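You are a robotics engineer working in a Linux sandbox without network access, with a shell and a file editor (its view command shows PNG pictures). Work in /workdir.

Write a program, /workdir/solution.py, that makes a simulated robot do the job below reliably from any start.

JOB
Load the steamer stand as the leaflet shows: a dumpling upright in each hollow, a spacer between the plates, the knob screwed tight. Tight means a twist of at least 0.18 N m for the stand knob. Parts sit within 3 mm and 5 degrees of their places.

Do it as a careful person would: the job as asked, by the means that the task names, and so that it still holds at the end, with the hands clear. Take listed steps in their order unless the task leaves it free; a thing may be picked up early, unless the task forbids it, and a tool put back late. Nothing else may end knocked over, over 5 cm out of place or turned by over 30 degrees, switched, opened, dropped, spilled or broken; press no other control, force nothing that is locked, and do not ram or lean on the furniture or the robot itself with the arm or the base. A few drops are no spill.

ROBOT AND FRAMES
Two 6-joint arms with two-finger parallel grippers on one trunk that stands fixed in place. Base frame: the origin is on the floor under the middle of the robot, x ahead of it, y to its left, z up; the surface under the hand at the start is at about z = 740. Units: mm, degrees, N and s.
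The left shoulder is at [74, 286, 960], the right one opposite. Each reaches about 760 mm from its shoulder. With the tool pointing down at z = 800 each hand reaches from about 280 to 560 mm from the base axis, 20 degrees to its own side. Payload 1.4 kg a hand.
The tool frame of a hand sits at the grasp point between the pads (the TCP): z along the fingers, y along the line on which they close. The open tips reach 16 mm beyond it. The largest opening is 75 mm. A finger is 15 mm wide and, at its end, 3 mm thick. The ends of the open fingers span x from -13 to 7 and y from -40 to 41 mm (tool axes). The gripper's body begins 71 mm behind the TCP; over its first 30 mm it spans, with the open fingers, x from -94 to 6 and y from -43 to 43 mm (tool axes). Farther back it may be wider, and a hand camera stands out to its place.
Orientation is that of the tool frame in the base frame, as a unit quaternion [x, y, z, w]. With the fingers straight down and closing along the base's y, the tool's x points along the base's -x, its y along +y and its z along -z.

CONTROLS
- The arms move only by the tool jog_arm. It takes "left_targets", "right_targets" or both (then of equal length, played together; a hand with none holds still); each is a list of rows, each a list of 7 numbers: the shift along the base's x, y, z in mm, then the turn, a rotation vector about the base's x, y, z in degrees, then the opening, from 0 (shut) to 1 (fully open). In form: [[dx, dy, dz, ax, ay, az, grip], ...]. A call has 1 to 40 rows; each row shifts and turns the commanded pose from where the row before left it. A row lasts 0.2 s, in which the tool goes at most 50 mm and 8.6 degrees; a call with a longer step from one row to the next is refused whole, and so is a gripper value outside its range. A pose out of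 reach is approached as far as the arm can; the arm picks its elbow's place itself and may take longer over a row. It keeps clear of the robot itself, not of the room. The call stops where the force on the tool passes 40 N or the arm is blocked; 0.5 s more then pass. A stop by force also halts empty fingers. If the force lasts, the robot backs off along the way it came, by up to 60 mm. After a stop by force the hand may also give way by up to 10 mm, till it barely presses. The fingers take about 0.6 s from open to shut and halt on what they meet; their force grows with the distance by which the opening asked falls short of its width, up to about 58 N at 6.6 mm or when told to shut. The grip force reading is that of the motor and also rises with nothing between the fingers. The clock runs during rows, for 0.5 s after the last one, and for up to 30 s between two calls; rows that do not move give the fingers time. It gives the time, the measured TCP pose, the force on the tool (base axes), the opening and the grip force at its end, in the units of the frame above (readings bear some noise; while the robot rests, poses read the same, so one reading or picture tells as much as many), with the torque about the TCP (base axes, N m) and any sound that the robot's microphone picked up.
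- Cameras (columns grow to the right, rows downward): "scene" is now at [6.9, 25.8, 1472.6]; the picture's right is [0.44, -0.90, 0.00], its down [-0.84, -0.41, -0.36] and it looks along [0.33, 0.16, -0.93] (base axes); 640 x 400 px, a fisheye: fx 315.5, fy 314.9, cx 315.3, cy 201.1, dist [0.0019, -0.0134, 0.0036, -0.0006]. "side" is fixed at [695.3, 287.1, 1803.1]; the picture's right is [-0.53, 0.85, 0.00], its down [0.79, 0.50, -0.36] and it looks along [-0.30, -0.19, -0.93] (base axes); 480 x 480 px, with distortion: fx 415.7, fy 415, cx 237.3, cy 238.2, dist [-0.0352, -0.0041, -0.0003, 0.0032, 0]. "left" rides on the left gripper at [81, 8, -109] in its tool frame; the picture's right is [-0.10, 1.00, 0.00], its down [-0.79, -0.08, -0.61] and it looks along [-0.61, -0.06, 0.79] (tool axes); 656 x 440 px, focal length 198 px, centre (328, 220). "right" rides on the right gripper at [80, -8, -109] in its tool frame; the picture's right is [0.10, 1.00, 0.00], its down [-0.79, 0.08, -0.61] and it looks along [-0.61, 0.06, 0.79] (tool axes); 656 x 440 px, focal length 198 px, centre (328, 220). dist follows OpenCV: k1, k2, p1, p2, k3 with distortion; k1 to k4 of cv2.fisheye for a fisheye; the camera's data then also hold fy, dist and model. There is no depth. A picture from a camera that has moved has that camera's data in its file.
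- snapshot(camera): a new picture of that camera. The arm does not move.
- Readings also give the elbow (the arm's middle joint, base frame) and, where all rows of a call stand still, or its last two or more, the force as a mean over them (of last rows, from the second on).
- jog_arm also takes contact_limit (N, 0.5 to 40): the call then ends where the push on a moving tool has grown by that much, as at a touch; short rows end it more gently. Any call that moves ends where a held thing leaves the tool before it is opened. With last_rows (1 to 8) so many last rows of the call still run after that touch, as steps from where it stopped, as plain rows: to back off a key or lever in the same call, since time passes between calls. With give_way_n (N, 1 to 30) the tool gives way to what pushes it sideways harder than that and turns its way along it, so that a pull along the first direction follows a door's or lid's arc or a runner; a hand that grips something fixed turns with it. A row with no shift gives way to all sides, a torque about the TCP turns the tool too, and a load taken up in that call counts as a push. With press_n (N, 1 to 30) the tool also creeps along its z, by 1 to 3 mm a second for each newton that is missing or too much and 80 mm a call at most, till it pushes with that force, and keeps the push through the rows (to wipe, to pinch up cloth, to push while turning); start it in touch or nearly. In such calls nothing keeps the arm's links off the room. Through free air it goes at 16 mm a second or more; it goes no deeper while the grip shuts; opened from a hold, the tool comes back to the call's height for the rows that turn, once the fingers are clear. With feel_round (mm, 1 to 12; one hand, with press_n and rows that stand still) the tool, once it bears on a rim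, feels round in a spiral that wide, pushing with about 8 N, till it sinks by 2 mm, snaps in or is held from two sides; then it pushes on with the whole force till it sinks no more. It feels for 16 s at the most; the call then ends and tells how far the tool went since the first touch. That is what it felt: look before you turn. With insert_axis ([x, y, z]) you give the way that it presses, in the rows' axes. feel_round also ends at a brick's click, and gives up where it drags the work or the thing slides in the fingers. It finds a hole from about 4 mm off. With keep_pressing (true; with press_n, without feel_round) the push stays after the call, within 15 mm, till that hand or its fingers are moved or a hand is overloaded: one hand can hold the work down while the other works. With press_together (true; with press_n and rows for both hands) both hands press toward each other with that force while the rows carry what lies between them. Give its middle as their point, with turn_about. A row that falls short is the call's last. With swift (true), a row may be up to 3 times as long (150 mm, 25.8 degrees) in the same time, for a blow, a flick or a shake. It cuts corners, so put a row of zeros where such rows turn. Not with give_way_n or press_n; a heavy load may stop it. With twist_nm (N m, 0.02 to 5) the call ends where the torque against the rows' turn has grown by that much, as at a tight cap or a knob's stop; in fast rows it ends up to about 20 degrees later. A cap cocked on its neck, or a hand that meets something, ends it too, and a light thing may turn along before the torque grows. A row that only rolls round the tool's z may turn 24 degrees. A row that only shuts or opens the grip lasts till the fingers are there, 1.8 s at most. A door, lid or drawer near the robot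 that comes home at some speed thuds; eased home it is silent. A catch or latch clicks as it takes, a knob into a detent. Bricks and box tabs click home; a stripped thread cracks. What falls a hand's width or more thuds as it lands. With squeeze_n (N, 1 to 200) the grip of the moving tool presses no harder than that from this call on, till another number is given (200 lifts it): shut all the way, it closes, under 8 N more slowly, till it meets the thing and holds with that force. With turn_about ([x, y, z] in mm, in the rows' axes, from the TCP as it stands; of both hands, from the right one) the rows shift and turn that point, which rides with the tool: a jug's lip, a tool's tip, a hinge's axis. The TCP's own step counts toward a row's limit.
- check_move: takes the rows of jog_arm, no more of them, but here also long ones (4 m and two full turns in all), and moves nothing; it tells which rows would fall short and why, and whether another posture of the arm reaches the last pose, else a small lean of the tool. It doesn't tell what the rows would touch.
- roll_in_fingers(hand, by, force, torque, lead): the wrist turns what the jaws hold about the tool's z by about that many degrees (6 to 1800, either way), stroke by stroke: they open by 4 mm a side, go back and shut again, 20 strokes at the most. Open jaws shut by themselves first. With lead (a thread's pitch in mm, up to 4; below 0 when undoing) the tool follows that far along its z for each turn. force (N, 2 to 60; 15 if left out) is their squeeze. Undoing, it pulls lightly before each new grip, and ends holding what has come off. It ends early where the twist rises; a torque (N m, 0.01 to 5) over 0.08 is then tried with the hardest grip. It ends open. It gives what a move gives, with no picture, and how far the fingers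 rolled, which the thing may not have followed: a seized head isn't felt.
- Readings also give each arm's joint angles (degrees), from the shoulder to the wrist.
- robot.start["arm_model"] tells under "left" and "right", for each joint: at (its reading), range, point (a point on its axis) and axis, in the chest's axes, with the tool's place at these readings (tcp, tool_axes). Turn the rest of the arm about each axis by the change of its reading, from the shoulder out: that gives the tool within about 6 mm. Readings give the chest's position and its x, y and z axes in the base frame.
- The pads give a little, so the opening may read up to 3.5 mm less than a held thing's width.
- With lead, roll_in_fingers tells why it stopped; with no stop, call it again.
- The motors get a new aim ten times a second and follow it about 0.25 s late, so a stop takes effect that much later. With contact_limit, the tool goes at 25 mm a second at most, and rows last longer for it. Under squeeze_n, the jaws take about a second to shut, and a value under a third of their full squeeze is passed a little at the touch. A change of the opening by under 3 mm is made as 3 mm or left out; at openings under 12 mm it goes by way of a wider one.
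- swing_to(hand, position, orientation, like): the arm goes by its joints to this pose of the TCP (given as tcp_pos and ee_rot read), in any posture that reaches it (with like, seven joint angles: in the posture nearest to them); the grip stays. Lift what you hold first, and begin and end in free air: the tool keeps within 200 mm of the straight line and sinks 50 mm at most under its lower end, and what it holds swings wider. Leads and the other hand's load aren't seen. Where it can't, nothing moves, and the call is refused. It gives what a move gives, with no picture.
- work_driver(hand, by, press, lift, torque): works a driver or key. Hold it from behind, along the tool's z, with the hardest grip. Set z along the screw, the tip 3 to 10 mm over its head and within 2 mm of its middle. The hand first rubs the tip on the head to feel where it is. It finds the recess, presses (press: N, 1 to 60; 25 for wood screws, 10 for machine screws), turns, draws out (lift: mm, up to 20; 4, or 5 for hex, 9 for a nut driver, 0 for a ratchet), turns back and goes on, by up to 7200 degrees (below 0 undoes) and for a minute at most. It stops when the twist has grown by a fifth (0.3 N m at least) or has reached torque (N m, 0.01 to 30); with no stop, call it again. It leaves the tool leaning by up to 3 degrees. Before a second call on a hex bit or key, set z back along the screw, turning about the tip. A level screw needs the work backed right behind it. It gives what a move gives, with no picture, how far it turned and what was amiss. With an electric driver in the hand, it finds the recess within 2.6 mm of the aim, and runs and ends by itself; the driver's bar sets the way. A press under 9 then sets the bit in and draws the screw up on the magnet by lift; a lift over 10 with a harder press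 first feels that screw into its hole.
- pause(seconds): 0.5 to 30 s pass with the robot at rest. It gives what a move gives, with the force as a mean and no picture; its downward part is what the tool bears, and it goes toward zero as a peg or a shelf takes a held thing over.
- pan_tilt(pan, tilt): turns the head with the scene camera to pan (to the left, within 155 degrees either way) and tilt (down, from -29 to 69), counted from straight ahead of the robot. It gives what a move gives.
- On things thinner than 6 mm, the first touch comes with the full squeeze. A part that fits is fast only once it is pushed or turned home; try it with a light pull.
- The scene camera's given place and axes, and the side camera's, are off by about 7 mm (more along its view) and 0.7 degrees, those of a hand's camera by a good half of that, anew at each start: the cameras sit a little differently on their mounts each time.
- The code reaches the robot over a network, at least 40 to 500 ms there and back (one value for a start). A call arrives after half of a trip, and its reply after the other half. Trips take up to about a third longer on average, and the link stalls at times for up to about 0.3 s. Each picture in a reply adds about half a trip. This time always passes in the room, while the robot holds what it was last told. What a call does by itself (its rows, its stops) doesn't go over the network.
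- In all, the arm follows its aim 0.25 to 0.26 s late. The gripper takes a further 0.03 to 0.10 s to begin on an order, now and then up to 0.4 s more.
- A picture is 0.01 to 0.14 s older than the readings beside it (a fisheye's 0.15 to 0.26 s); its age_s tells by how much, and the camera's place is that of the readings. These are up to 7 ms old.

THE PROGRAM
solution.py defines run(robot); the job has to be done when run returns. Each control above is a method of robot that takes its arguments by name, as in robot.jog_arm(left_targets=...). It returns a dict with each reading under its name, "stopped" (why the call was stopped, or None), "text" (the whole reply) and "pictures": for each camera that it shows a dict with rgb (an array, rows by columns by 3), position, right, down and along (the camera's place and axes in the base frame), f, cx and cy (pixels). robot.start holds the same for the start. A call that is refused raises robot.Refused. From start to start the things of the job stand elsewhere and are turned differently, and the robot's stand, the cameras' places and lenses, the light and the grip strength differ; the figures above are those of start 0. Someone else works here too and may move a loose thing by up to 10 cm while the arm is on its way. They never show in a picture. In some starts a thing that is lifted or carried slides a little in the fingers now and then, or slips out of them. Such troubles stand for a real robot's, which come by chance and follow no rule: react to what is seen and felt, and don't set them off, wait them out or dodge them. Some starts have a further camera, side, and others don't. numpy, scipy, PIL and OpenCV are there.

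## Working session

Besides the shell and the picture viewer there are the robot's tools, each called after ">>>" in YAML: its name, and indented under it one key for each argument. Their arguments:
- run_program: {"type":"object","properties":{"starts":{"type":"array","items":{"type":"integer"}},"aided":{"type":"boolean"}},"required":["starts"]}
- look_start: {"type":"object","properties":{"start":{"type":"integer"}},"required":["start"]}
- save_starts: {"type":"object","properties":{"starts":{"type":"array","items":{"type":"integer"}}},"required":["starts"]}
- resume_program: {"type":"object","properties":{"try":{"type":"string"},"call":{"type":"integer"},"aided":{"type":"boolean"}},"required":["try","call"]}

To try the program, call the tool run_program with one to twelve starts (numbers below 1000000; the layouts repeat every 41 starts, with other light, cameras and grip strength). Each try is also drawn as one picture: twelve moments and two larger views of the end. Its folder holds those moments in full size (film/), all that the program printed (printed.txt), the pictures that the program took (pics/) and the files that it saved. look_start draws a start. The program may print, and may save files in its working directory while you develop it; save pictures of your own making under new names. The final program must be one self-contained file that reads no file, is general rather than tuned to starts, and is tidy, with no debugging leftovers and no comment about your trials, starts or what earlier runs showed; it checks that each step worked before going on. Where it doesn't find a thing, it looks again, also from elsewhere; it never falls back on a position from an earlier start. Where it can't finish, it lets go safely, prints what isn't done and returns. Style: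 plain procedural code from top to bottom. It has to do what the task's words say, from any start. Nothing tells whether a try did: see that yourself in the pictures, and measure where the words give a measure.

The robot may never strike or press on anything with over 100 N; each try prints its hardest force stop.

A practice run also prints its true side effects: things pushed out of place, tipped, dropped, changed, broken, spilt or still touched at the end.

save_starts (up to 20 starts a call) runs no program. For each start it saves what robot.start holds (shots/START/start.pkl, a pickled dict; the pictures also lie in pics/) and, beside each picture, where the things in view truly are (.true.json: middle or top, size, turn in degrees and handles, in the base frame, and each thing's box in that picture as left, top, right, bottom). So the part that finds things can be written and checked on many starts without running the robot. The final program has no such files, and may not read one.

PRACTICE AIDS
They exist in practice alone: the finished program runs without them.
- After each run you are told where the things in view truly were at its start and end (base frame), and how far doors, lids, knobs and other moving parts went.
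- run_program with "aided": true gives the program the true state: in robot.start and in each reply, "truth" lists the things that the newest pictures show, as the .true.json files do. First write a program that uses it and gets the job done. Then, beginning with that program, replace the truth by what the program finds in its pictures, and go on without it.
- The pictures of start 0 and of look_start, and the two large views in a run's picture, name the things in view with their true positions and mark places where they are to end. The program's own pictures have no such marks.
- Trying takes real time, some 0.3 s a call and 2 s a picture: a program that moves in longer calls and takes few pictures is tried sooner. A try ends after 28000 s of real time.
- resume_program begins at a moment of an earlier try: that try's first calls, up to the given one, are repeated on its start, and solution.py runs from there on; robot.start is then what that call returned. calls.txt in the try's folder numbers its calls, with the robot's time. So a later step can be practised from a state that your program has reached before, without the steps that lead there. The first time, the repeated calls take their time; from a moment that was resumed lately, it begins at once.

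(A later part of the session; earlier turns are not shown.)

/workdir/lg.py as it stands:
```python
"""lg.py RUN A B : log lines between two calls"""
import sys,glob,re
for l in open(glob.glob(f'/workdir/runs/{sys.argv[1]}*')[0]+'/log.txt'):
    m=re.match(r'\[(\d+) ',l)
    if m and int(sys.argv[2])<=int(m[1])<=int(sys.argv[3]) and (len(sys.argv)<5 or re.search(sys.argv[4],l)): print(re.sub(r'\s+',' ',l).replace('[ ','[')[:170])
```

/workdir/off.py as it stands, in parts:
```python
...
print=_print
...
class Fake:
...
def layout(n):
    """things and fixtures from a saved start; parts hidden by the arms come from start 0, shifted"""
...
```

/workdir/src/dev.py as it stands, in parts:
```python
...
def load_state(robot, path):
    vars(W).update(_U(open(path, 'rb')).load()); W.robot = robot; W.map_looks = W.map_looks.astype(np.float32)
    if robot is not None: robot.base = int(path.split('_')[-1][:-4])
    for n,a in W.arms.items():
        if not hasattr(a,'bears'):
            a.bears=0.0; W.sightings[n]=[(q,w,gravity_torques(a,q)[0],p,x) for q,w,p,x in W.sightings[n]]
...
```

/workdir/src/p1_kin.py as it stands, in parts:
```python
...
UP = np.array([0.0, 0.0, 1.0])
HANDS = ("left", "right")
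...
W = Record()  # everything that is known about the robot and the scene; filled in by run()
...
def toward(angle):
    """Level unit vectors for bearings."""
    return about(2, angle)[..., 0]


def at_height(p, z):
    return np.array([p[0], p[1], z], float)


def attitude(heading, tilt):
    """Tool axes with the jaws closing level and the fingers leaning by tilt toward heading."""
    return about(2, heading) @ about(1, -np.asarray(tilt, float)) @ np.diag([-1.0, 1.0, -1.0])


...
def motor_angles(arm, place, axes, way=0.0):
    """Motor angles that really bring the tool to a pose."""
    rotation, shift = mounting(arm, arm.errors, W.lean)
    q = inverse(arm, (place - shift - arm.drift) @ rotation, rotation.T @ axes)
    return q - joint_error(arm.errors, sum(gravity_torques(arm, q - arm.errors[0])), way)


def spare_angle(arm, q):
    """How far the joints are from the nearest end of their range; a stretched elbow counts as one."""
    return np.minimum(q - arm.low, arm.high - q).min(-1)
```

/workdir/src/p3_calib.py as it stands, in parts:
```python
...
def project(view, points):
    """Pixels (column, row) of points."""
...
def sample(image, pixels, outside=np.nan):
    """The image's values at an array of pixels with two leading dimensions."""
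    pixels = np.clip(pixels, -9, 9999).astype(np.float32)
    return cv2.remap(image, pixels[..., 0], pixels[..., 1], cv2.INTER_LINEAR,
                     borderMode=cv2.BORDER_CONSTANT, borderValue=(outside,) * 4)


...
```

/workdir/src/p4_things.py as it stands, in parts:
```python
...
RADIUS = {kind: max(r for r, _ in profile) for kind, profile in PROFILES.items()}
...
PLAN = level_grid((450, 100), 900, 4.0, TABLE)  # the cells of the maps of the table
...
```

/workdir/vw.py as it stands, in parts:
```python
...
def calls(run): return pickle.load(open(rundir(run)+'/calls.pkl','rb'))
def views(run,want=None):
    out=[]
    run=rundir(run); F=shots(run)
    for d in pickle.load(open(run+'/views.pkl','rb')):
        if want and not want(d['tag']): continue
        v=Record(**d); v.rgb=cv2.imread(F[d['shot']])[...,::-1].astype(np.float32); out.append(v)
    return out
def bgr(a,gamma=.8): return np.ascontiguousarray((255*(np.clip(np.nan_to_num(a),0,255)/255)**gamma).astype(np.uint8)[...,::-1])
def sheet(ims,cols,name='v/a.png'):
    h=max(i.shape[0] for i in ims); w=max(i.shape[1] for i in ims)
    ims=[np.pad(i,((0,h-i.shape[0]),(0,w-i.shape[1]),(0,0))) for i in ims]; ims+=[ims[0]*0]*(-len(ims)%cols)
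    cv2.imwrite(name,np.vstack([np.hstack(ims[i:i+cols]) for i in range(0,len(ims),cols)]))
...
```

View /workdir/v/a.png

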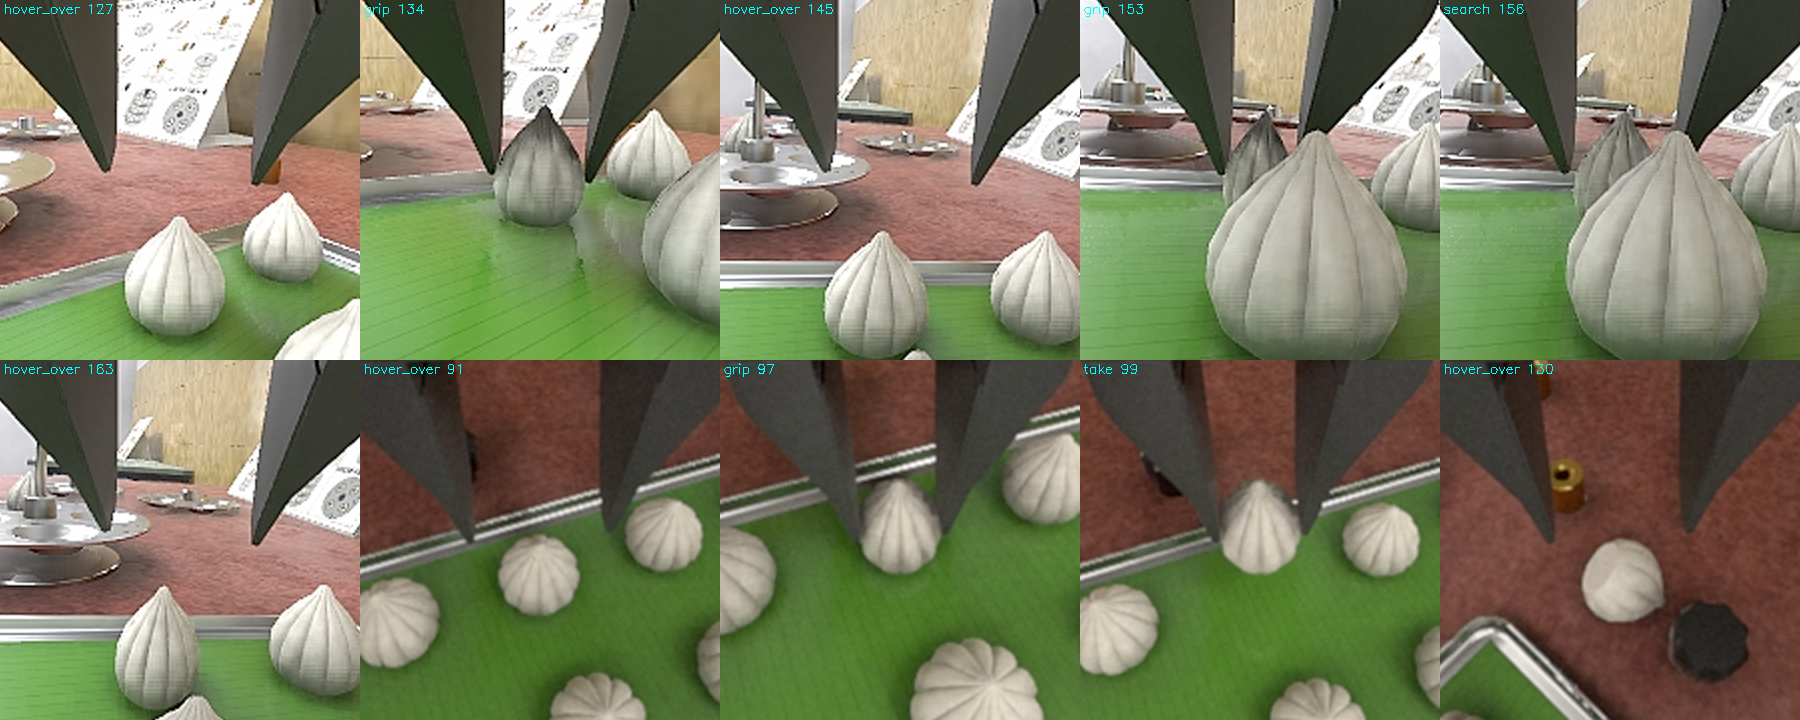

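```bash
cd /workdir; cat > t1.py <<'E'
from off import *
import vw
ims=[]
for r in ('023_start1','023_start4','023_start24'):
    load_state(Fake(None),sorted(glob.glob(f'runs/{r}/state_00*'),key=lambda f:int(f.split('_')[-1][:-4]))[0])
    v=[v for v in vw.views(r) if v.camera=='scene'][0]
    im=vw.bgr(sample(v.rgb,project(v,PLAN),0))
    for m,c in ((W.walls[1][0]<0,(255,0,0)),(W.room_on_table>0,(0,255,0)),(W.walls[0][0]<0,(0,0,255))):
        cv2.drawContours(im,cv2.findContours(np.uint8(m),cv2.RETR_LIST,cv2.CHAIN_APPROX_NONE)[0],-1,c,1)
    for t in W.things: cv2.circle(im,tuple(int(x) for x in (t.place-PLAN[0,0])[:2]/4),int(RADIUS[t.kind]/4),(0,255,255))
    ims.append(cv2.resize(im[20:430,130:400],None,fx=2,fy=2))
    C=vw.calls(r); out=[]
    for n,(k,kw,rep) in enumerate(C):
        for h in HANDS:
            t=kw.get(h+'_targets')
            if t and len(t)==1 and t[0][6]==0 and C[n+1][0]=='snapshot' and 22<rep[h+'_width']<36 and rep[h+'_finger_force']<15: out.append('%s%.1f/%.1f'%(h[0],rep[h+'_width'],rep[h+'_finger_force']))
    print(r,' '.join(out))
vw.sheet(ims,3)
E
python3 t1.py; python3 lg.py 023_start1 0 700 'SHIFT|FETCH|NESTED|entered|KNOB|PRINT'; python3 lg.py 023_start24 0 130 'SHIFT|FETCH'
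```

```text
023_start1 r31.4/3.5 r32.1/2.5 r31.9/2.8 r31.4/4.1 r31.0/3.2 r30.8/3.6 r30.8/3.4 r31.2/4.3 r31.2/2.9 r31.0/3.3 r31.2/3.6 r31.4/4.4
023_start4 l30.9/4.0 l30.9/3.1 l30.9/3.3
023_start24 l30.6/3.8 r30.8/4.0 r30.8/4.4 r23.9/6.6
[43 118s] SHIFT stand [527.28 56.77 740. ] -> [382. -464. 740.] right tilt 40 40.0 -30.0 cost 28.0 
[61 155s] SHIFT plate [391.15 242.3 740. ] -> [382. 64. 740.] left tilt -0 -10.0 -40.0 cost 22.3 
[65 165s] SHIFT plate [393.14 242.88 740. ] -> [382. 64. 740.] left tilt -0 -10.0 -40.0 cost 22.3 
[82 191s] FETCH plate [382.12 62.96 740. ] right tilt -20 pick 149 cost 11.9 
[94 220s] PRINT Trying again: no way for the right arm to [267. -652. 964.]. 
[95 239s] PRINT Trying again: no way for the right arm to [267. -652. 964.]. 
[104 276s] FETCH plate [380.55 64. 740. ] right tilt -20 pick -50 cost 11.9 
[122 309s] entered 10.2 [-0.06 0.25 0.79 -0.19 -0.2 -0.02] [0.3 0.3 -1. ] 
[127 322s] FETCH dumpling [438.63 -298.2 744. ] right tilt -0 pick 70 cost 9.3 
[148 362s] NESTED [0.25 -0.34 0. ] 0.52 T [1.3 -0.8 0. ] tilt 0 
[148 362s] FETCH dumpling [368.17 -231.52 744. ] right tilt -0 pick 10 cost 8.9 
[166 399s] NESTED [-0.12 0.4 0. ] 0.52 T [-0.6 -1.6 0. ] tilt 0 
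[166 399s] FETCH dumpling [435.91 -229.56 744. ] right tilt -0 pick 10 cost 7.8 
[184 441s] NESTED [0.36 0.07 0. ] 0.48 T [1.1 -2.1 0. ] tilt 0 
[184 441s] FETCH dumpling [504.65 -227.51 744. ] right tilt -0 pick 10 cost 8.1 
[203 473s] NESTED [-0.32 0.11 0. ] 0.49 T [-61.5 31. 0. ] tilt 0 
[203 473s] FETCH spacer [686.78 -154.74 740. ] right tilt 54 pick 50 cost 16.6 
[223 509s] entered 9.9 [0.35 0.71 1.07 -0.14 -0.25 0.05] [0.8 0.7 0.9] 
[228 522s] SHIFT plate [573.77 365.63 740. ] -> [462. 208. 740.] left tilt 15 10.0 -10.0 cost 20.4 
[232 534s] SHIFT plate [575.59 366.51 740. ] -> [462. 208. 740.] left tilt 15 10.0 -10.0 cost 20.4 
[249 560s] FETCH plate [461.29 208.29 740. ] right tilt 42 pick 43 cost 11.2 
[272 611s] entered 9.9 [1.54 -0.58 1.12 -0.12 -0.17 0.18] [0.2 -0.9 0.3] 
[277 621s] FETCH dumpling [366.22 -163.45 744. ] right tilt -0 pick 20 cost 8.2 
[295 655s] NESTED [0. -1.32 0. ] 0.51 T [1.5 -3.2 0. ] tilt 0 
[295 655s] FETCH dumpling [434.44 -161.62 744. ] right tilt -0 pick 20 cost 8.1 
[313 686s] NESTED [0.75 -0.52 0. ] 0.48 T [2.4 -2.8 -1. ] tilt 1 
[313 686s] FETCH dumpling [503.08 -159.54 744. ] right tilt -0 pick 20 cost 9.1 
[333 721s] NESTED [-0.4 0.39 0. ] 0.48 T [0.6 0. 0. ] tilt 0 
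[333 721s] FETCH dumpling [370.47 -300.23 744. ] right tilt -0 pick 40 cost 10.5 
[352 758s] NESTED [-0.75 0.75 0. ] 0.54 T [-1.4 -1.6 0. ] tilt 0 
[352 758s] SHIFT spacer [716.36 40.71 740. ] -> [478. 16. 740.] left tilt 50 -20.0 -30.0 cost 23.5 
[357 776s] PRINT Trying again: the left arm cannot reach [706. 42. 764.]. 
[358 778s] SHIFT spacer [713.05 39.85 740. ] -> [478. 16. 740.] left tilt 54 -20.0 -30.0 cost 28.7 
[378 809s] FETCH spacer [479.33 14.1 740. ] right tilt 15 pick 40 cost 10.1 
[398 851s] entered 10.6 [0.47 -0.25 0.43 -0.06 -0.06 -0.15] [0.6 -0.3 0.3] 
[403 860s] SHIFT plate [391.71 462.15 740. ] -> [398. 96. 740.] left tilt -0 30.0 -30.0 cost 20.1 
[407 871s] SHIFT plate [393.94 463.93 740. ] -> [398. 96. 740.] left tilt -0 30.0 -30.0 cost 20.1 
[424 899s] FETCH plate [397.12 95.76 740. ] right tilt 15 pick 47 cost 10.2 
[443 939s] entered 11.3 [-0.36 -1.01 -0.31 -0.01 -0.11 0.06] [0.1 0.7 -0.8] 
[448 946s] FETCH dumpling [432.13 -93.48 744. ] right tilt 12 pick 60 cost 8.9 
[466 982s] NESTED [-1. -1.12 0. ] 0.49 T [0.5 -4. -1. ] tilt 0 
[466 982s] FETCH dumpling [364.3 -95.69 744. ] right tilt 12 pick 60 cost 10.0 
[486 1018s] NESTED [0.61 -0.27 0. ] 0.49 T [2. -2.7 -1. ] tilt 2 
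[486 1018s] FETCH dumpling [500.28 -91.71 744. ] right tilt 12 pick 30 cost 9.8 
[505 1051s] NESTED [-0.1 -0.15 0. ] 0.46 T [1.3 -2.3 0. ] tilt 0 
[505 1051s] FETCH dumpling [506.71 -295.85 744. ] right tilt -0 pick 40 cost 10.2 
[525 1090s] NESTED [-0.47 -0.97 0. ] 0.40 T [-0.3 -1.4 -52. ] tilt 0 
[525 1090s] FETCH knob [585.46 -225.91 740. ] right tilt 15 pick 10 cost 9.9 
[545 1128s] entered 7.6 [0.16 -0.42 3.38 -0.24 -0.18 -0.21] [-0.7 -1.8 2.9] 
[677 1437s] KNOB [0. 0. -2.32] 1.00 0.46 2200.796939329459 T none 
[678 1443s] PRINT DONE 
[43 111s] SHIFT stand [587.9 80.53 740. ] -> [430. 80. 740.] left tilt 30 -20.0 -30.0 cost 30.6 
[61 144s] FETCH plate [442.72 260.74 740. ] left tilt -20 pick 21 cost 11.5 
[86 193s] FETCH dumpling [416.85 -87.7 744. ] left tilt 12 pick -50 cost 11.9 
[105 232s] FETCH dumpling [410.02 -155.62 744. ] right tilt -0 pick 20 cost 10.2 
[124 273s] FETCH dumpling [484.67 -94.87 744. ] right tilt 45 pick 40 cost 11.8 
```

View /workdir/v/a.png

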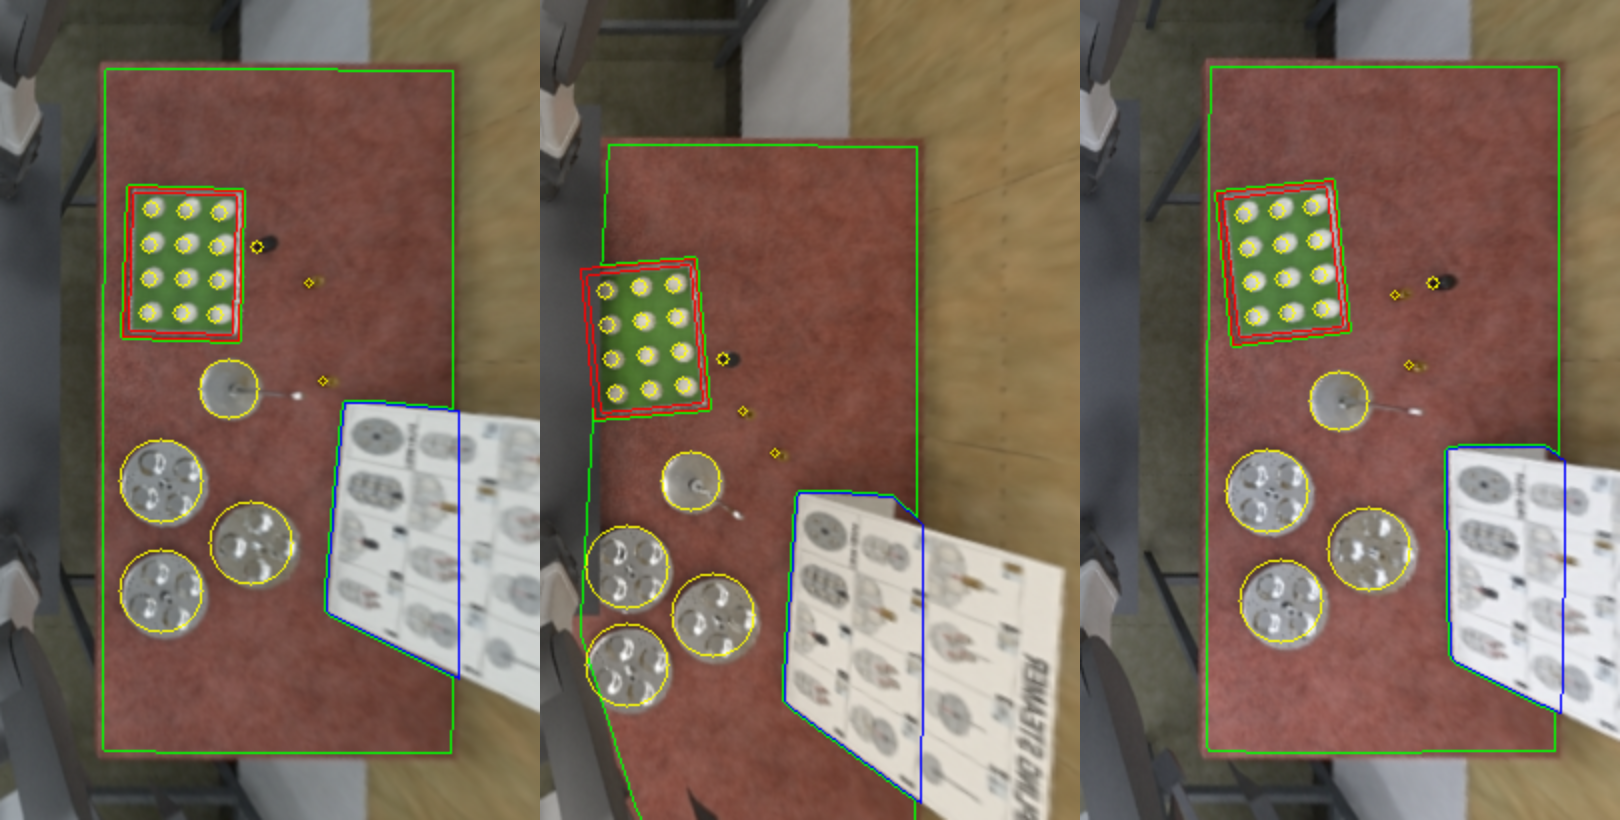

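```bash
cd /workdir
cat > t1.py <<'E'
from off import *
load_state(Fake(None),glob.glob('runs/023_start4/state_00*')[0])
arm=W.arms['left']
for tilt in (-42,-35,42,50):
    print('tilt',tilt)
    for d in (260,320,380,440,500,560,620):
        H=np.arange(-180,180,15.); p=at_height(arm.foot+d*toward(-20),762)
        s=np.minimum(*(spare_angle(arm,motor_angles(arm,np.tile(p+u*UP,(24,1)),attitude(H-20,tilt))) for u in (0,45)))
        print(d,''.join('#' if x>8 else '+' if x>2 else '.' for x in s))
E
python3 t1.py | paste - - - - - - - - | tr '\t' ' ' | sed 's/ \([0-9][0-9][0-9] \)/\n\1/g' | pr -4 -t -w 130
```

```text
tilt -42			tilt -35			tilt 42				tilt 50
260 ...########+++########..	260 ...###################..	260 ......+####+++####+.....	260 .......###+...+###......
320 ...+#####+.....+#####+..	320 ...+######+...+######...	320 ......#############.....	320 ......+###########......
380 ....####.........####...	380 ....#####.......#####...	380 ......#############.....	380 ......+###########+.....
440 ....###...........###...	440 ....###+.........+###...	440 ......#############.....	440 ......#############.....
500 ....##+............##...	500 ....###...........###...	500 ......#############.....	500 ......+###########+.....
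560 ....#...............+...	560 ....#...............+...	560 ........#########.......	560 .......+#########+......
620 ........................	620 ........................	620 .........#######........	620 .........#######........
```

```bash
cd /workdir && ls && wc -l src/* && cat build.sh ex4.py
```

```text
aik.py
ba0.py
bak
build.sh
devlib.py
dn.py
ex1.py
ex2.py
ex3.py
ex4.py
ex5.py
ex6.py
ex7.py
fit0.py
fit1.py
fr0.py
fr1.py
fr2.py
g1.py
g2.py
g3.py
g4.py
kin.py
lg.py
lst.py
o0.txt
off.py
pics
rp.py
runs
shots
show.py
sight9.pkl
slam0.py
solution.py
src
start0
t1.py
tr.py
v
vw.py
   88 src/dev.py
  198 src/p1_kin.py
  201 src/p2_motion.py
  305 src/p3_calib.py
  307 src/p4_things.py
  186 src/p5_plan.py
  333 src/p6_skills.py
  329 src/p7_job.py
 1947 total
#!/bin/bash
# ./build.sh            -> final program; ./build.sh FILE -> dev build with FILE as main (defines body(robot))
cd /workdir
if [ -z "$1" ]; then cat src/p*.py > solution.py
else (cat src/p*.py src/dev.py $1; echo; echo "def run(robot): dev_run(robot, body)") > solution.py; fi
python3 -c "import ast;ast.parse(open('solution.py').read())" && wc -l solution.py
def body(robot):
    wake(robot); calibrate(); survey(); work(); print('DONE')
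```

```bash
cd /workdir && cat src/p1_kin.py src/p2_motion.py
```

```text
"""Load the dumpling steamer: plate, four dumplings, spacer, ... and the knob on top.

The joint readings are several degrees off, so the program first calibrates both arms against the
mottled table top, and works in the table's frame from then on. Lengths are mm, angles degrees.
"""
import cv2
import numpy as np
from scipy.ndimage import map_coordinates, minimum_filter1d
from scipy.optimize import least_squares
from scipy.sparse.csgraph import dijkstra
from scipy.spatial import cKDTree
from scipy.spatial.transform import Rotation

TABLE = 740.0
UP = np.array([0.0, 0.0, 1.0])
HANDS = ("left", "right")


class Record:
    """A plain bundle of named values."""

    def __init__(self, **values):
        vars(self).update(values)


class Trouble(Exception):
    """A step did not work out."""


W = Record()  # everything that is known about the robot and the scene; filled in by run()


# ---------------------------------------------------------------- geometry

def turn(vector):
    """Rotation matrices for rotation vectors."""
    return Rotation.from_rotvec(np.radians(vector)).as_matrix()


def turn_of(matrix):
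    """Rotation vectors for rotation matrices."""
    return np.degrees(Rotation.from_matrix(matrix).as_rotvec())


def about(axis, angle):
    """Rotation matrices about the x, y or z axis (0, 1, 2), for any array of angles."""
    angle = np.radians(angle)
    i, j = (axis + 1) % 3, (axis + 2) % 3
    m = np.zeros(np.shape(angle) + (3, 3))
    m[..., axis, axis] = 1
    m[..., i, i] = m[..., j, j] = np.cos(angle)
    m[..., j, i] = np.sin(angle)
    m[..., i, j] = -np.sin(angle)
    return m


def length(v):
    return np.linalg.norm(v, axis=-1)


def unit(v):
    return v / np.maximum(length(v), 1e-9)[..., None]


def wrap(angle, period=360.0):
    return (angle + period / 2) % period - period / 2


def bearing(v):
    return np.degrees(np.arctan2(v[..., 1], v[..., 0]))


def toward(angle):
    """Level unit vectors for bearings."""
    return about(2, angle)[..., 0]


def at_height(p, z):
    return np.array([p[0], p[1], z], float)


def attitude(heading, tilt):
    """Tool axes with the jaws closing level and the fingers leaning by tilt toward heading."""
    return about(2, heading) @ about(1, -np.asarray(tilt, float)) @ np.diag([-1.0, 1.0, -1.0])


def upright(axis):
    """The smallest rotation that sets this axis vertical."""
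    normal = np.cross(axis, UP)
    return turn(unit(normal) * np.degrees(np.arctan2(length(normal), axis[2])))


# ---------------------------------------------------------------- the arms' kinematics

JOINTS = [0, 1, 3, 4, 5, 6]  # the six real joints among the seven readings
LEVEL_TOOL = np.array([[0.0, 0, 1], [0, 1, 0], [-1, 0, 0]])
WRIST_TO_TCP = np.array([44.05, 0.0, 166.35])
SHOULDER_OUT, UPPER_ARM, FOREARM, ELBOW_DROP, WRIST_LINK = 20.0, 264.0, 245.0, 60.0, 74.0

# How far each joint trails its command, as (expected value, spread): by friction, by friction per
# N m, by a steady offset, per N m of the arm's weight and per N m of a held weight.
TRAILING = np.array([
    [0.3, 0.2, 0.3, 0.45, 0.58, 0.58], [0.08, 0.1, 0.1, 0.12, 0.1, 0.1],
    [0, 0.115, 0.09, 0.4, 0, 0], [0, 0.02, 0.02, 0.15, 0.2, 0],
    [0, 0, 0, 0, 0, 0], [0.08, 0.3, 0.3, 0.15, 0.1, 0.1],
    [0, 0, 0, 0, 0, 0], [0, 0.04, 0.05, 0.3, 0.3, 0],
    [0, -0.7, -0.7, -3, -5, -5], [0, 0.3, 0.3, 2, 2, 2]]).reshape(5, 2, 6)

# Arm errors as (expected value, spread): joint zeros, sag per N m, play with the load, play with
# the motion, the camera's shift and turn on its mount, and the shift and lean of the arm's foot.
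ERRORS = np.array([
    [0, 0, 0, 0, 0, 0], [0.6, 0.6, 0.8, 3.5, 2.0, 2.5],
    [0, 0.06, -0.05, 0.45, 0.1, 0], [0, 0.03, 0.06, 0.3, 0.3, 0],
    [0, 0, 0, 0.15, 0.05, 0], [0, 0, 0, 0.15, 0.08, 0.2],
    [-0.14, -0.07, -0.02, -0.03, -0.09, -0.05], [0.03, 0.03, 0.03, 0.03, 0.03, 0.03],
    [0, 0, 0, 0, 0, 0], [3.5, 3.5, 5.0, 0.35, 0.35, 0.35],
    [0, 0, 0, 0, 0, 0], [15, 10, 8, 0.1, 0.1, 0]]).reshape(6, 2, 6)
STAND_LEAN_SPREAD = np.array([1.0, 1.0, 6.0])  # the robot's lean about x and y, and its height


def forward(arm, q):
    """TCP, tool axes and the points elbow, wrist pitch and wrist centre for joint angles."""
    side = arm.side
    swing = about(2, -side * q[..., 0])
    fore = q[..., 1] + q[..., 2] - 90
    link = swing @ about(1, fore + q[..., 3])
    axes = link @ about(2, side * (q[..., 4] - 90)) @ about(0, -side * q[..., 5]) @ LEVEL_TOOL
    elbow = arm.foot + SHOULDER_OUT * swing[..., 0] + UPPER_ARM * (swing @ about(1, q[..., 1]))[..., 2]
    pitch = elbow + swing @ about(1, fore) @ np.array([FOREARM, 0, ELBOW_DROP])
    wrist = pitch + WRIST_LINK * link[..., 0]
    return wrist + axes @ WRIST_TO_TCP, axes, (elbow, pitch, wrist)


def inverse(arm, place, axes):
    """Joint angles for a tool pose; the elbow's angle comes out negative where it is too far."""
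    wrist = place - axes @ WRIST_TO_TCP - arm.foot
    swing = bearing(wrist)
    m = about(2, -swing) @ axes @ LEVEL_TOOL.T
    pitch = np.arctan2(-m[..., 2, 0], m[..., 0, 0])
    out = length(wrist[..., :2]) - SHOULDER_OUT - WRIST_LINK * np.cos(pitch)
    rise = wrist[..., 2] + WRIST_LINK * np.sin(pitch)
    fore = np.hypot(FOREARM, ELBOW_DROP)
    cosine = (out ** 2 + rise ** 2 - UPPER_ARM ** 2 - fore ** 2) / (2 * UPPER_ARM * fore)
    bend = np.arccos(np.clip(cosine, -1, 1))
    q2 = np.degrees(np.arctan2(out, rise) - np.arctan2(fore * np.sin(bend), UPPER_ARM + fore * np.cos(bend)))
    q3 = np.degrees(bend + np.arctan2(ELBOW_DROP, FOREARM))
    q4 = np.degrees(pitch) - q2 - q3 + 90
    q5 = 90 + arm.side * np.degrees(np.arcsin(np.clip(m[..., 1, 0], -1, 1)))
    q6 = -arm.side * np.degrees(np.arctan2(-m[..., 1, 2], m[..., 1, 1]))
    q3 = np.where(cosine > 1, -100 * (cosine - 1), q3)
    return np.stack([-arm.side * swing, q2, q3, q4, q5, q6], -1)


def gravity_torques(arm, q):
    """Rough torques about each joint, in N m: of the arm's own weight, and of what the hand bears."""
    place, axes, (elbow, pitch, wrist) = forward(arm, q)
    swing = about(2, -arm.side * q[..., 0])
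    shoulder = arm.foot + SHOULDER_OUT * swing[..., 0]
    across = swing[..., 1]
    masses = [(1.3, (shoulder + elbow) / 2), (1.0, (elbow + pitch) / 2), (0.45, wrist),
              (0.4, place + axes @ [-44, 0, -190]), (0.7, place + axes @ [-42, 0, -100])]
    pivots = [(shoulder, across), (elbow, across), (pitch, across),
              (wrist, arm.side * np.cross(unit(wrist - pitch), across)), (wrist, -arm.side * axes[..., 2])]
    own, borne = np.zeros((2,) + q.shape)
    for n, (point, axis) in enumerate(pivots):
        lever = np.cross(-9.81e-3 * UP, axis)
        own[..., n + 1] = sum(kg * ((middle - point) * lever).sum(-1) for kg, middle in masses[n:])
        borne[..., n + 1] = arm.bears * ((place - point) * lever).sum(-1)
    return own, borne


def joint_error(errors, torque, way):
    return errors[0] + errors[1] * torque + errors[2] * np.tanh(torque / 0.03) + errors[3] * way


def mounting(arm, errors, lean):
    """Rotation and shift that carry the arm's nominal frame into the table's."""
    rotation = turn(errors[5, 3:] + [lean[0], lean[1], 0])
    return rotation, arm.foot - rotation @ arm.foot + errors[5, :3] + [0, 0, lean[2] + np.radians(lean[0]) * arm.foot[1]]


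def true_pose(arm, q, way=0.0):
    """Where the tool really is at these motor angles, reached moving this way."""
    place, axes, _ = forward(arm, q + joint_error(arm.errors, sum(gravity_torques(arm, q)), way))
    rotation, shift = mounting(arm, arm.errors, W.lean)
    return place @ rotation.T + shift + arm.drift, rotation @ axes


def motor_angles(arm, place, axes, way=0.0):
    """Motor angles that really bring the tool to a pose."""
    rotation, shift = mounting(arm, arm.errors, W.lean)
    q = inverse(arm, (place - shift - arm.drift) @ rotation, rotation.T @ axes)
    return q - joint_error(arm.errors, sum(gravity_torques(arm, q - arm.errors[0])), way)


def spare_angle(arm, q):
    """How far the joints are from the nearest end of their range; a stretched elbow counts as one."""
    return np.minimum(q - arm.low, arm.high - q).min(-1)


# ---------------------------------------------------------------- moving

JAW_SPAN = 75.0
WEIGHT = {"stand": 0.33, "plate": 0.22, "spacer": 0.06, "knob": 0.02, "dumpling": 0.03}
PARKED = np.array([-60.0, -15, 100, 65, 90, 0])


def new_arm(name, start):
    side = 1 if name == "left" else -1
    model = start["arm_model"][name]
    low, high = np.array(model["range"], float)[JOINTS].T
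    low[2] = 18.0
    arm = Record(name=name, side=side, low=low, high=high, errors=ERRORS[:, 0].copy(),
                 foot=np.array([60.0, 300.0 * side, 960.0]), drift=np.zeros(3), way=np.zeros(6),
                 q=None, opening=JAW_SPAN, squeeze=200, load=None, bears=0.0, view=None, aim_known=True, trailing=TRAILING[:, 0].T.copy(),
                 trailing_doubt=TRAILING[:, 1].T[:, :, None] ** 2 * np.eye(5))
    read_arm(arm, start)
    arm.aim = arm.q.copy()
    picture = start["pictures"][name]
    place, axes, _ = forward(arm, arm.q)
    arm.lens = axes.T @ (np.array(picture["position"]) - place)
    arm.lens_axes = axes.T @ camera_axes(picture)
    return arm


def read_arm(arm, reply):
    axes = Rotation.from_quat(reply[arm.name + "_ee_rot"]).as_matrix()
    q = inverse(arm, np.array(reply[arm.name + "_tcp_pos"]), axes)
    if arm.q is not None:
        arm.way = np.clip(arm.way + (q - arm.q) / 0.15 * (abs(q - arm.q) > 0.12), -1, 1)
    arm.q = q
    arm.width = reply[arm.name + "_width"]
    arm.force = np.array(reply[arm.name + "_contact_force"])
    arm.torque = np.array(reply[arm.name + "_torque"])


def tool_pose(arm):
    return true_pose(arm, arm.q, arm.way)


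def send(arm, aims, **options):
    """Play a list of commanded joint angles as rows of jog_arm. Returns the last reply."""
    for first in range(0, len(aims), 40):
        chain = np.vstack([arm.aim, aims[first:first + 40]])
        places, axes, _ = forward(arm, chain)
        turns = turn_of(axes[1:] @ axes[:-1].transpose(0, 2, 1))
        rows = np.c_[np.diff(places, axis=0), turns, np.full(len(turns), arm.opening / JAW_SPAN)]
        try:
            reply = W.robot.jog_arm(**{arm.name + "_targets": rows.tolist()}, **options)
        except W.robot.Refused as refusal:
            raise Trouble(f"a move of the {arm.name} arm was refused: {refusal}")
        arm.aim = chain[-1]
        for each in W.arms.values():
            read_arm(each, reply)
        if reply["stopped"] or "out of reach" in reply["text"]:
            arm.aim, arm.aim_known = arm.q.copy(), False
            raise Trouble(f"the {arm.name} arm stopped short: {reply['stopped'] or 'out of reach'}")
    return reply


def reset_aim(arm):
    """Rows count from the commanded pose, which a stop leaves unknown. A short swing sets it anew."""
    arm.aim = arm.q + 2 * np.sign(arm.low + arm.high - 2 * arm.q)
    place, axes, _ = forward(arm, arm.aim)
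    reply = W.robot.swing_to(hand=arm.name, position=place.tolist(), orientation=Rotation.from_matrix(axes).as_quat().tolist())
    read_arm(arm, reply)
    arm.aim_known = True


def trailing_terms(arm, q, way):
    own, borne = gravity_torques(arm, q)
    return np.stack([way + 0 * own, way * abs(own + borne), 1 + 0 * own, own, borne], -1)


def trailing(arm, q, way):
    """How far the command has to lead the joints while they move this way (-1 to 1)."""
    return (trailing_terms(arm, q, way) * arm.trailing).sum(-1)


def learn_trailing(arm, way):
    """Refine the model of the joints that have just moved (way is 0 for the others)."""
    terms = trailing_terms(arm, arm.q, way)
    for n in np.flatnonzero(way):
        gain = arm.trailing_doubt[n] @ terms[n]
        spread = gain @ terms[n] + 0.04
        surprise = arm.aim[n] - arm.q[n] - terms[n] @ arm.trailing[n]
        arm.trailing[n] += gain / spread * np.clip(surprise, -2 * spread ** 0.5, 2 * spread ** 0.5)
        arm.trailing_doubt[n] -= np.outer(gain, gain) / spread
        arm.trailing_doubt[n, 2, 2] += 0.0005


def follow(arm, path, pace=1.0, free=True):
    """Go along a dense path of motor angles, leading each joint by its friction."""
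    path = np.vstack([arm.q, path])
    places, axes, _ = forward(arm, path)
    effort = np.maximum.reduce([length(np.diff(places, axis=0)) / 36,
                                length(turn_of(axes[1:] @ axes[:-1].transpose(0, 2, 1))) / 5.5,
                                abs(np.diff(path, axis=0)).max(1) / 9])
    progress = np.r_[0, np.cumsum(effort / pace + 1e-6)]
    count = int(np.ceil(1.2 * progress[-1])) + 1
    eased = progress[-1] * np.interp(np.arange(1, count + 1) / count, [0, 0.1, 0.8, 1], [0, 0.06, 0.88, 1])
    goals = np.stack([np.interp(eased, progress, joint) for joint in path.T], 1)
    steps = np.diff(np.vstack([arm.q, goals]), axis=0)
    middle = trailing(arm, arm.q, 0)
    way = np.clip((arm.aim - arm.q - middle) / (trailing(arm, arm.q, 1) - middle), -1, 1)
    ways = []
    for step in steps:
        way = np.clip(way + step / 0.08, -1, 1)
        ways.append(way)
    aims = np.clip(goals + trailing(arm, goals, np.array(ways)), arm.low + 0.3, arm.high - 0.3)
    reply = send(arm, within_row_limits(arm, np.vstack([aims, aims[-1]])))
    if free and arm.aim_known:
        learn_trailing(arm, way * (way * steps[-3:].sum(0) > 0.7) * (abs(way) == 1))
    return reply


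def within_row_limits(arm, aims):
    """Split the steps that are too long for one row."""
    chain = np.vstack([arm.aim, aims])
    places, axes, _ = forward(arm, chain)
    parts = np.maximum(length(np.diff(places, axis=0)) / 46, length(turn_of(axes[1:] @ axes[:-1].transpose(0, 2, 1))) / 8)
    return np.vstack([np.linspace(a, b, int(n) + 2)[1:] for a, b, n in zip(chain, chain[1:], parts)])


def straight_line(start, goal, count):
    """Poses from one (place, axes) to another, the first left out."""
    share = np.arange(1, count + 1)[:, None] / count
    return start[0] + share * (goal[0] - start[0]), turn(share * turn_of(goal[1] @ start[1].T)) @ start[1]


def through(arm, places, axes):
    """Motor angles along a row of poses, with the gears' play on the side that each joint moves to."""
    plain = motor_angles(arm, places, axes)
    if spare_angle(arm, plain).min() < 0:
        raise Trouble(f"the {arm.name} arm cannot reach {np.round(places[-1])}")
    way, last, path = arm.way, motor_angles(arm, *tool_pose(arm)), []
    for q in plain:
        way = np.clip(way + (q - last) / 0.15, -1, 1)
        path.append(q - arm.errors[3] * way)
        last = q


def glide(arm, place, axes=None, pace=0.4, free=True):
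    """Move the tool in a straight line."""
    now = tool_pose(arm)
    goal = (place, now[1] if axes is None else axes)
    count = int(max(length(place - now[0]) / 3, length(turn_of(goal[1] @ now[1].T)))) + 1
    return follow(arm, through(arm, *straight_line(now, goal, count)), pace, free)


def come_down(arm, place, axes, within, point):
    """Lower a point of the tool to where a pose puts it, within so many mm sideways and in height.

    The joints stick and slip. So the tool also pitches a little on its way, which keeps them all
    moving, and a miss is mended by a fresh approach rather than by a nudge.
    """
    outward, target = toward(bearing(place - arm.foot)), place + axes @ point
    pitched = turn(np.outer([3, -3, 1.5, -1.5, 0], np.cross(UP, outward))) @ axes
    starts = motor_angles(arm, target + 14 * UP - pitched @ point, pitched)
    run_up = abs(starts - motor_angles(arm, place, axes))[:, 1:4].min(1) + 100 * np.minimum(spare_angle(arm, starts) - 1.5, 0)
    start, lead = pitched[np.argmax(run_up)], 0.8 * UP + 0.5 * outward
    for attempt in range(5):
        glide(arm, target + lead + 14 * UP - start @ point, start)
        glide(arm, place + lead, axes, 0.2)
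        now, now_axes = tool_pose(arm)
        miss = target - now - now_axes @ point
        note("down", miss, arm.force)
        if length(miss[:2]) < within[0] + 0.15 * attempt and abs(miss[2]) < within[1] + 0.15 * attempt:
            return
        lead += np.clip(0.6 * miss, -2, 2)
    raise Trouble(f"the {arm.name} hand keeps missing its aim")


def touch_down(arm, place, axes):
    """Lower a held part till it rests on what is under it."""
    for depth in (1, 3, 5):
        glide(arm, place - depth * UP, axes, 0.1, False)
        note("touch", miss_of(arm, place, axes), arm.force)
        if tool_pose(arm)[0][2] < place[2] + 1.2:
            return
    if tool_pose(arm)[0][2] > place[2] + 3.5:
        raise Trouble(f"the {arm.load.kind} does not go all the way down")


def jaws(arm, opening, squeeze=None):
    """Open the jaws to a width, or shut them (0) with a squeeze in N. Returns the width read."""
    arm.opening = opening
    options = {} if squeeze in (None, arm.squeeze) else {"squeeze_n": squeeze}
    arm.squeeze = options.get("squeeze_n", arm.squeeze)
    send(arm, [np.clip(arm.q + trailing(arm, arm.q, 0), arm.low + 0.3, arm.high - 0.3)] * 2, **options)
    for _ in range(4):
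        before = arm.width
        if abs(before - opening) < 1.5:
            break
        send(arm, [arm.aim])
        if abs(arm.width - before) < 0.4:
            break
    return arm.width
```

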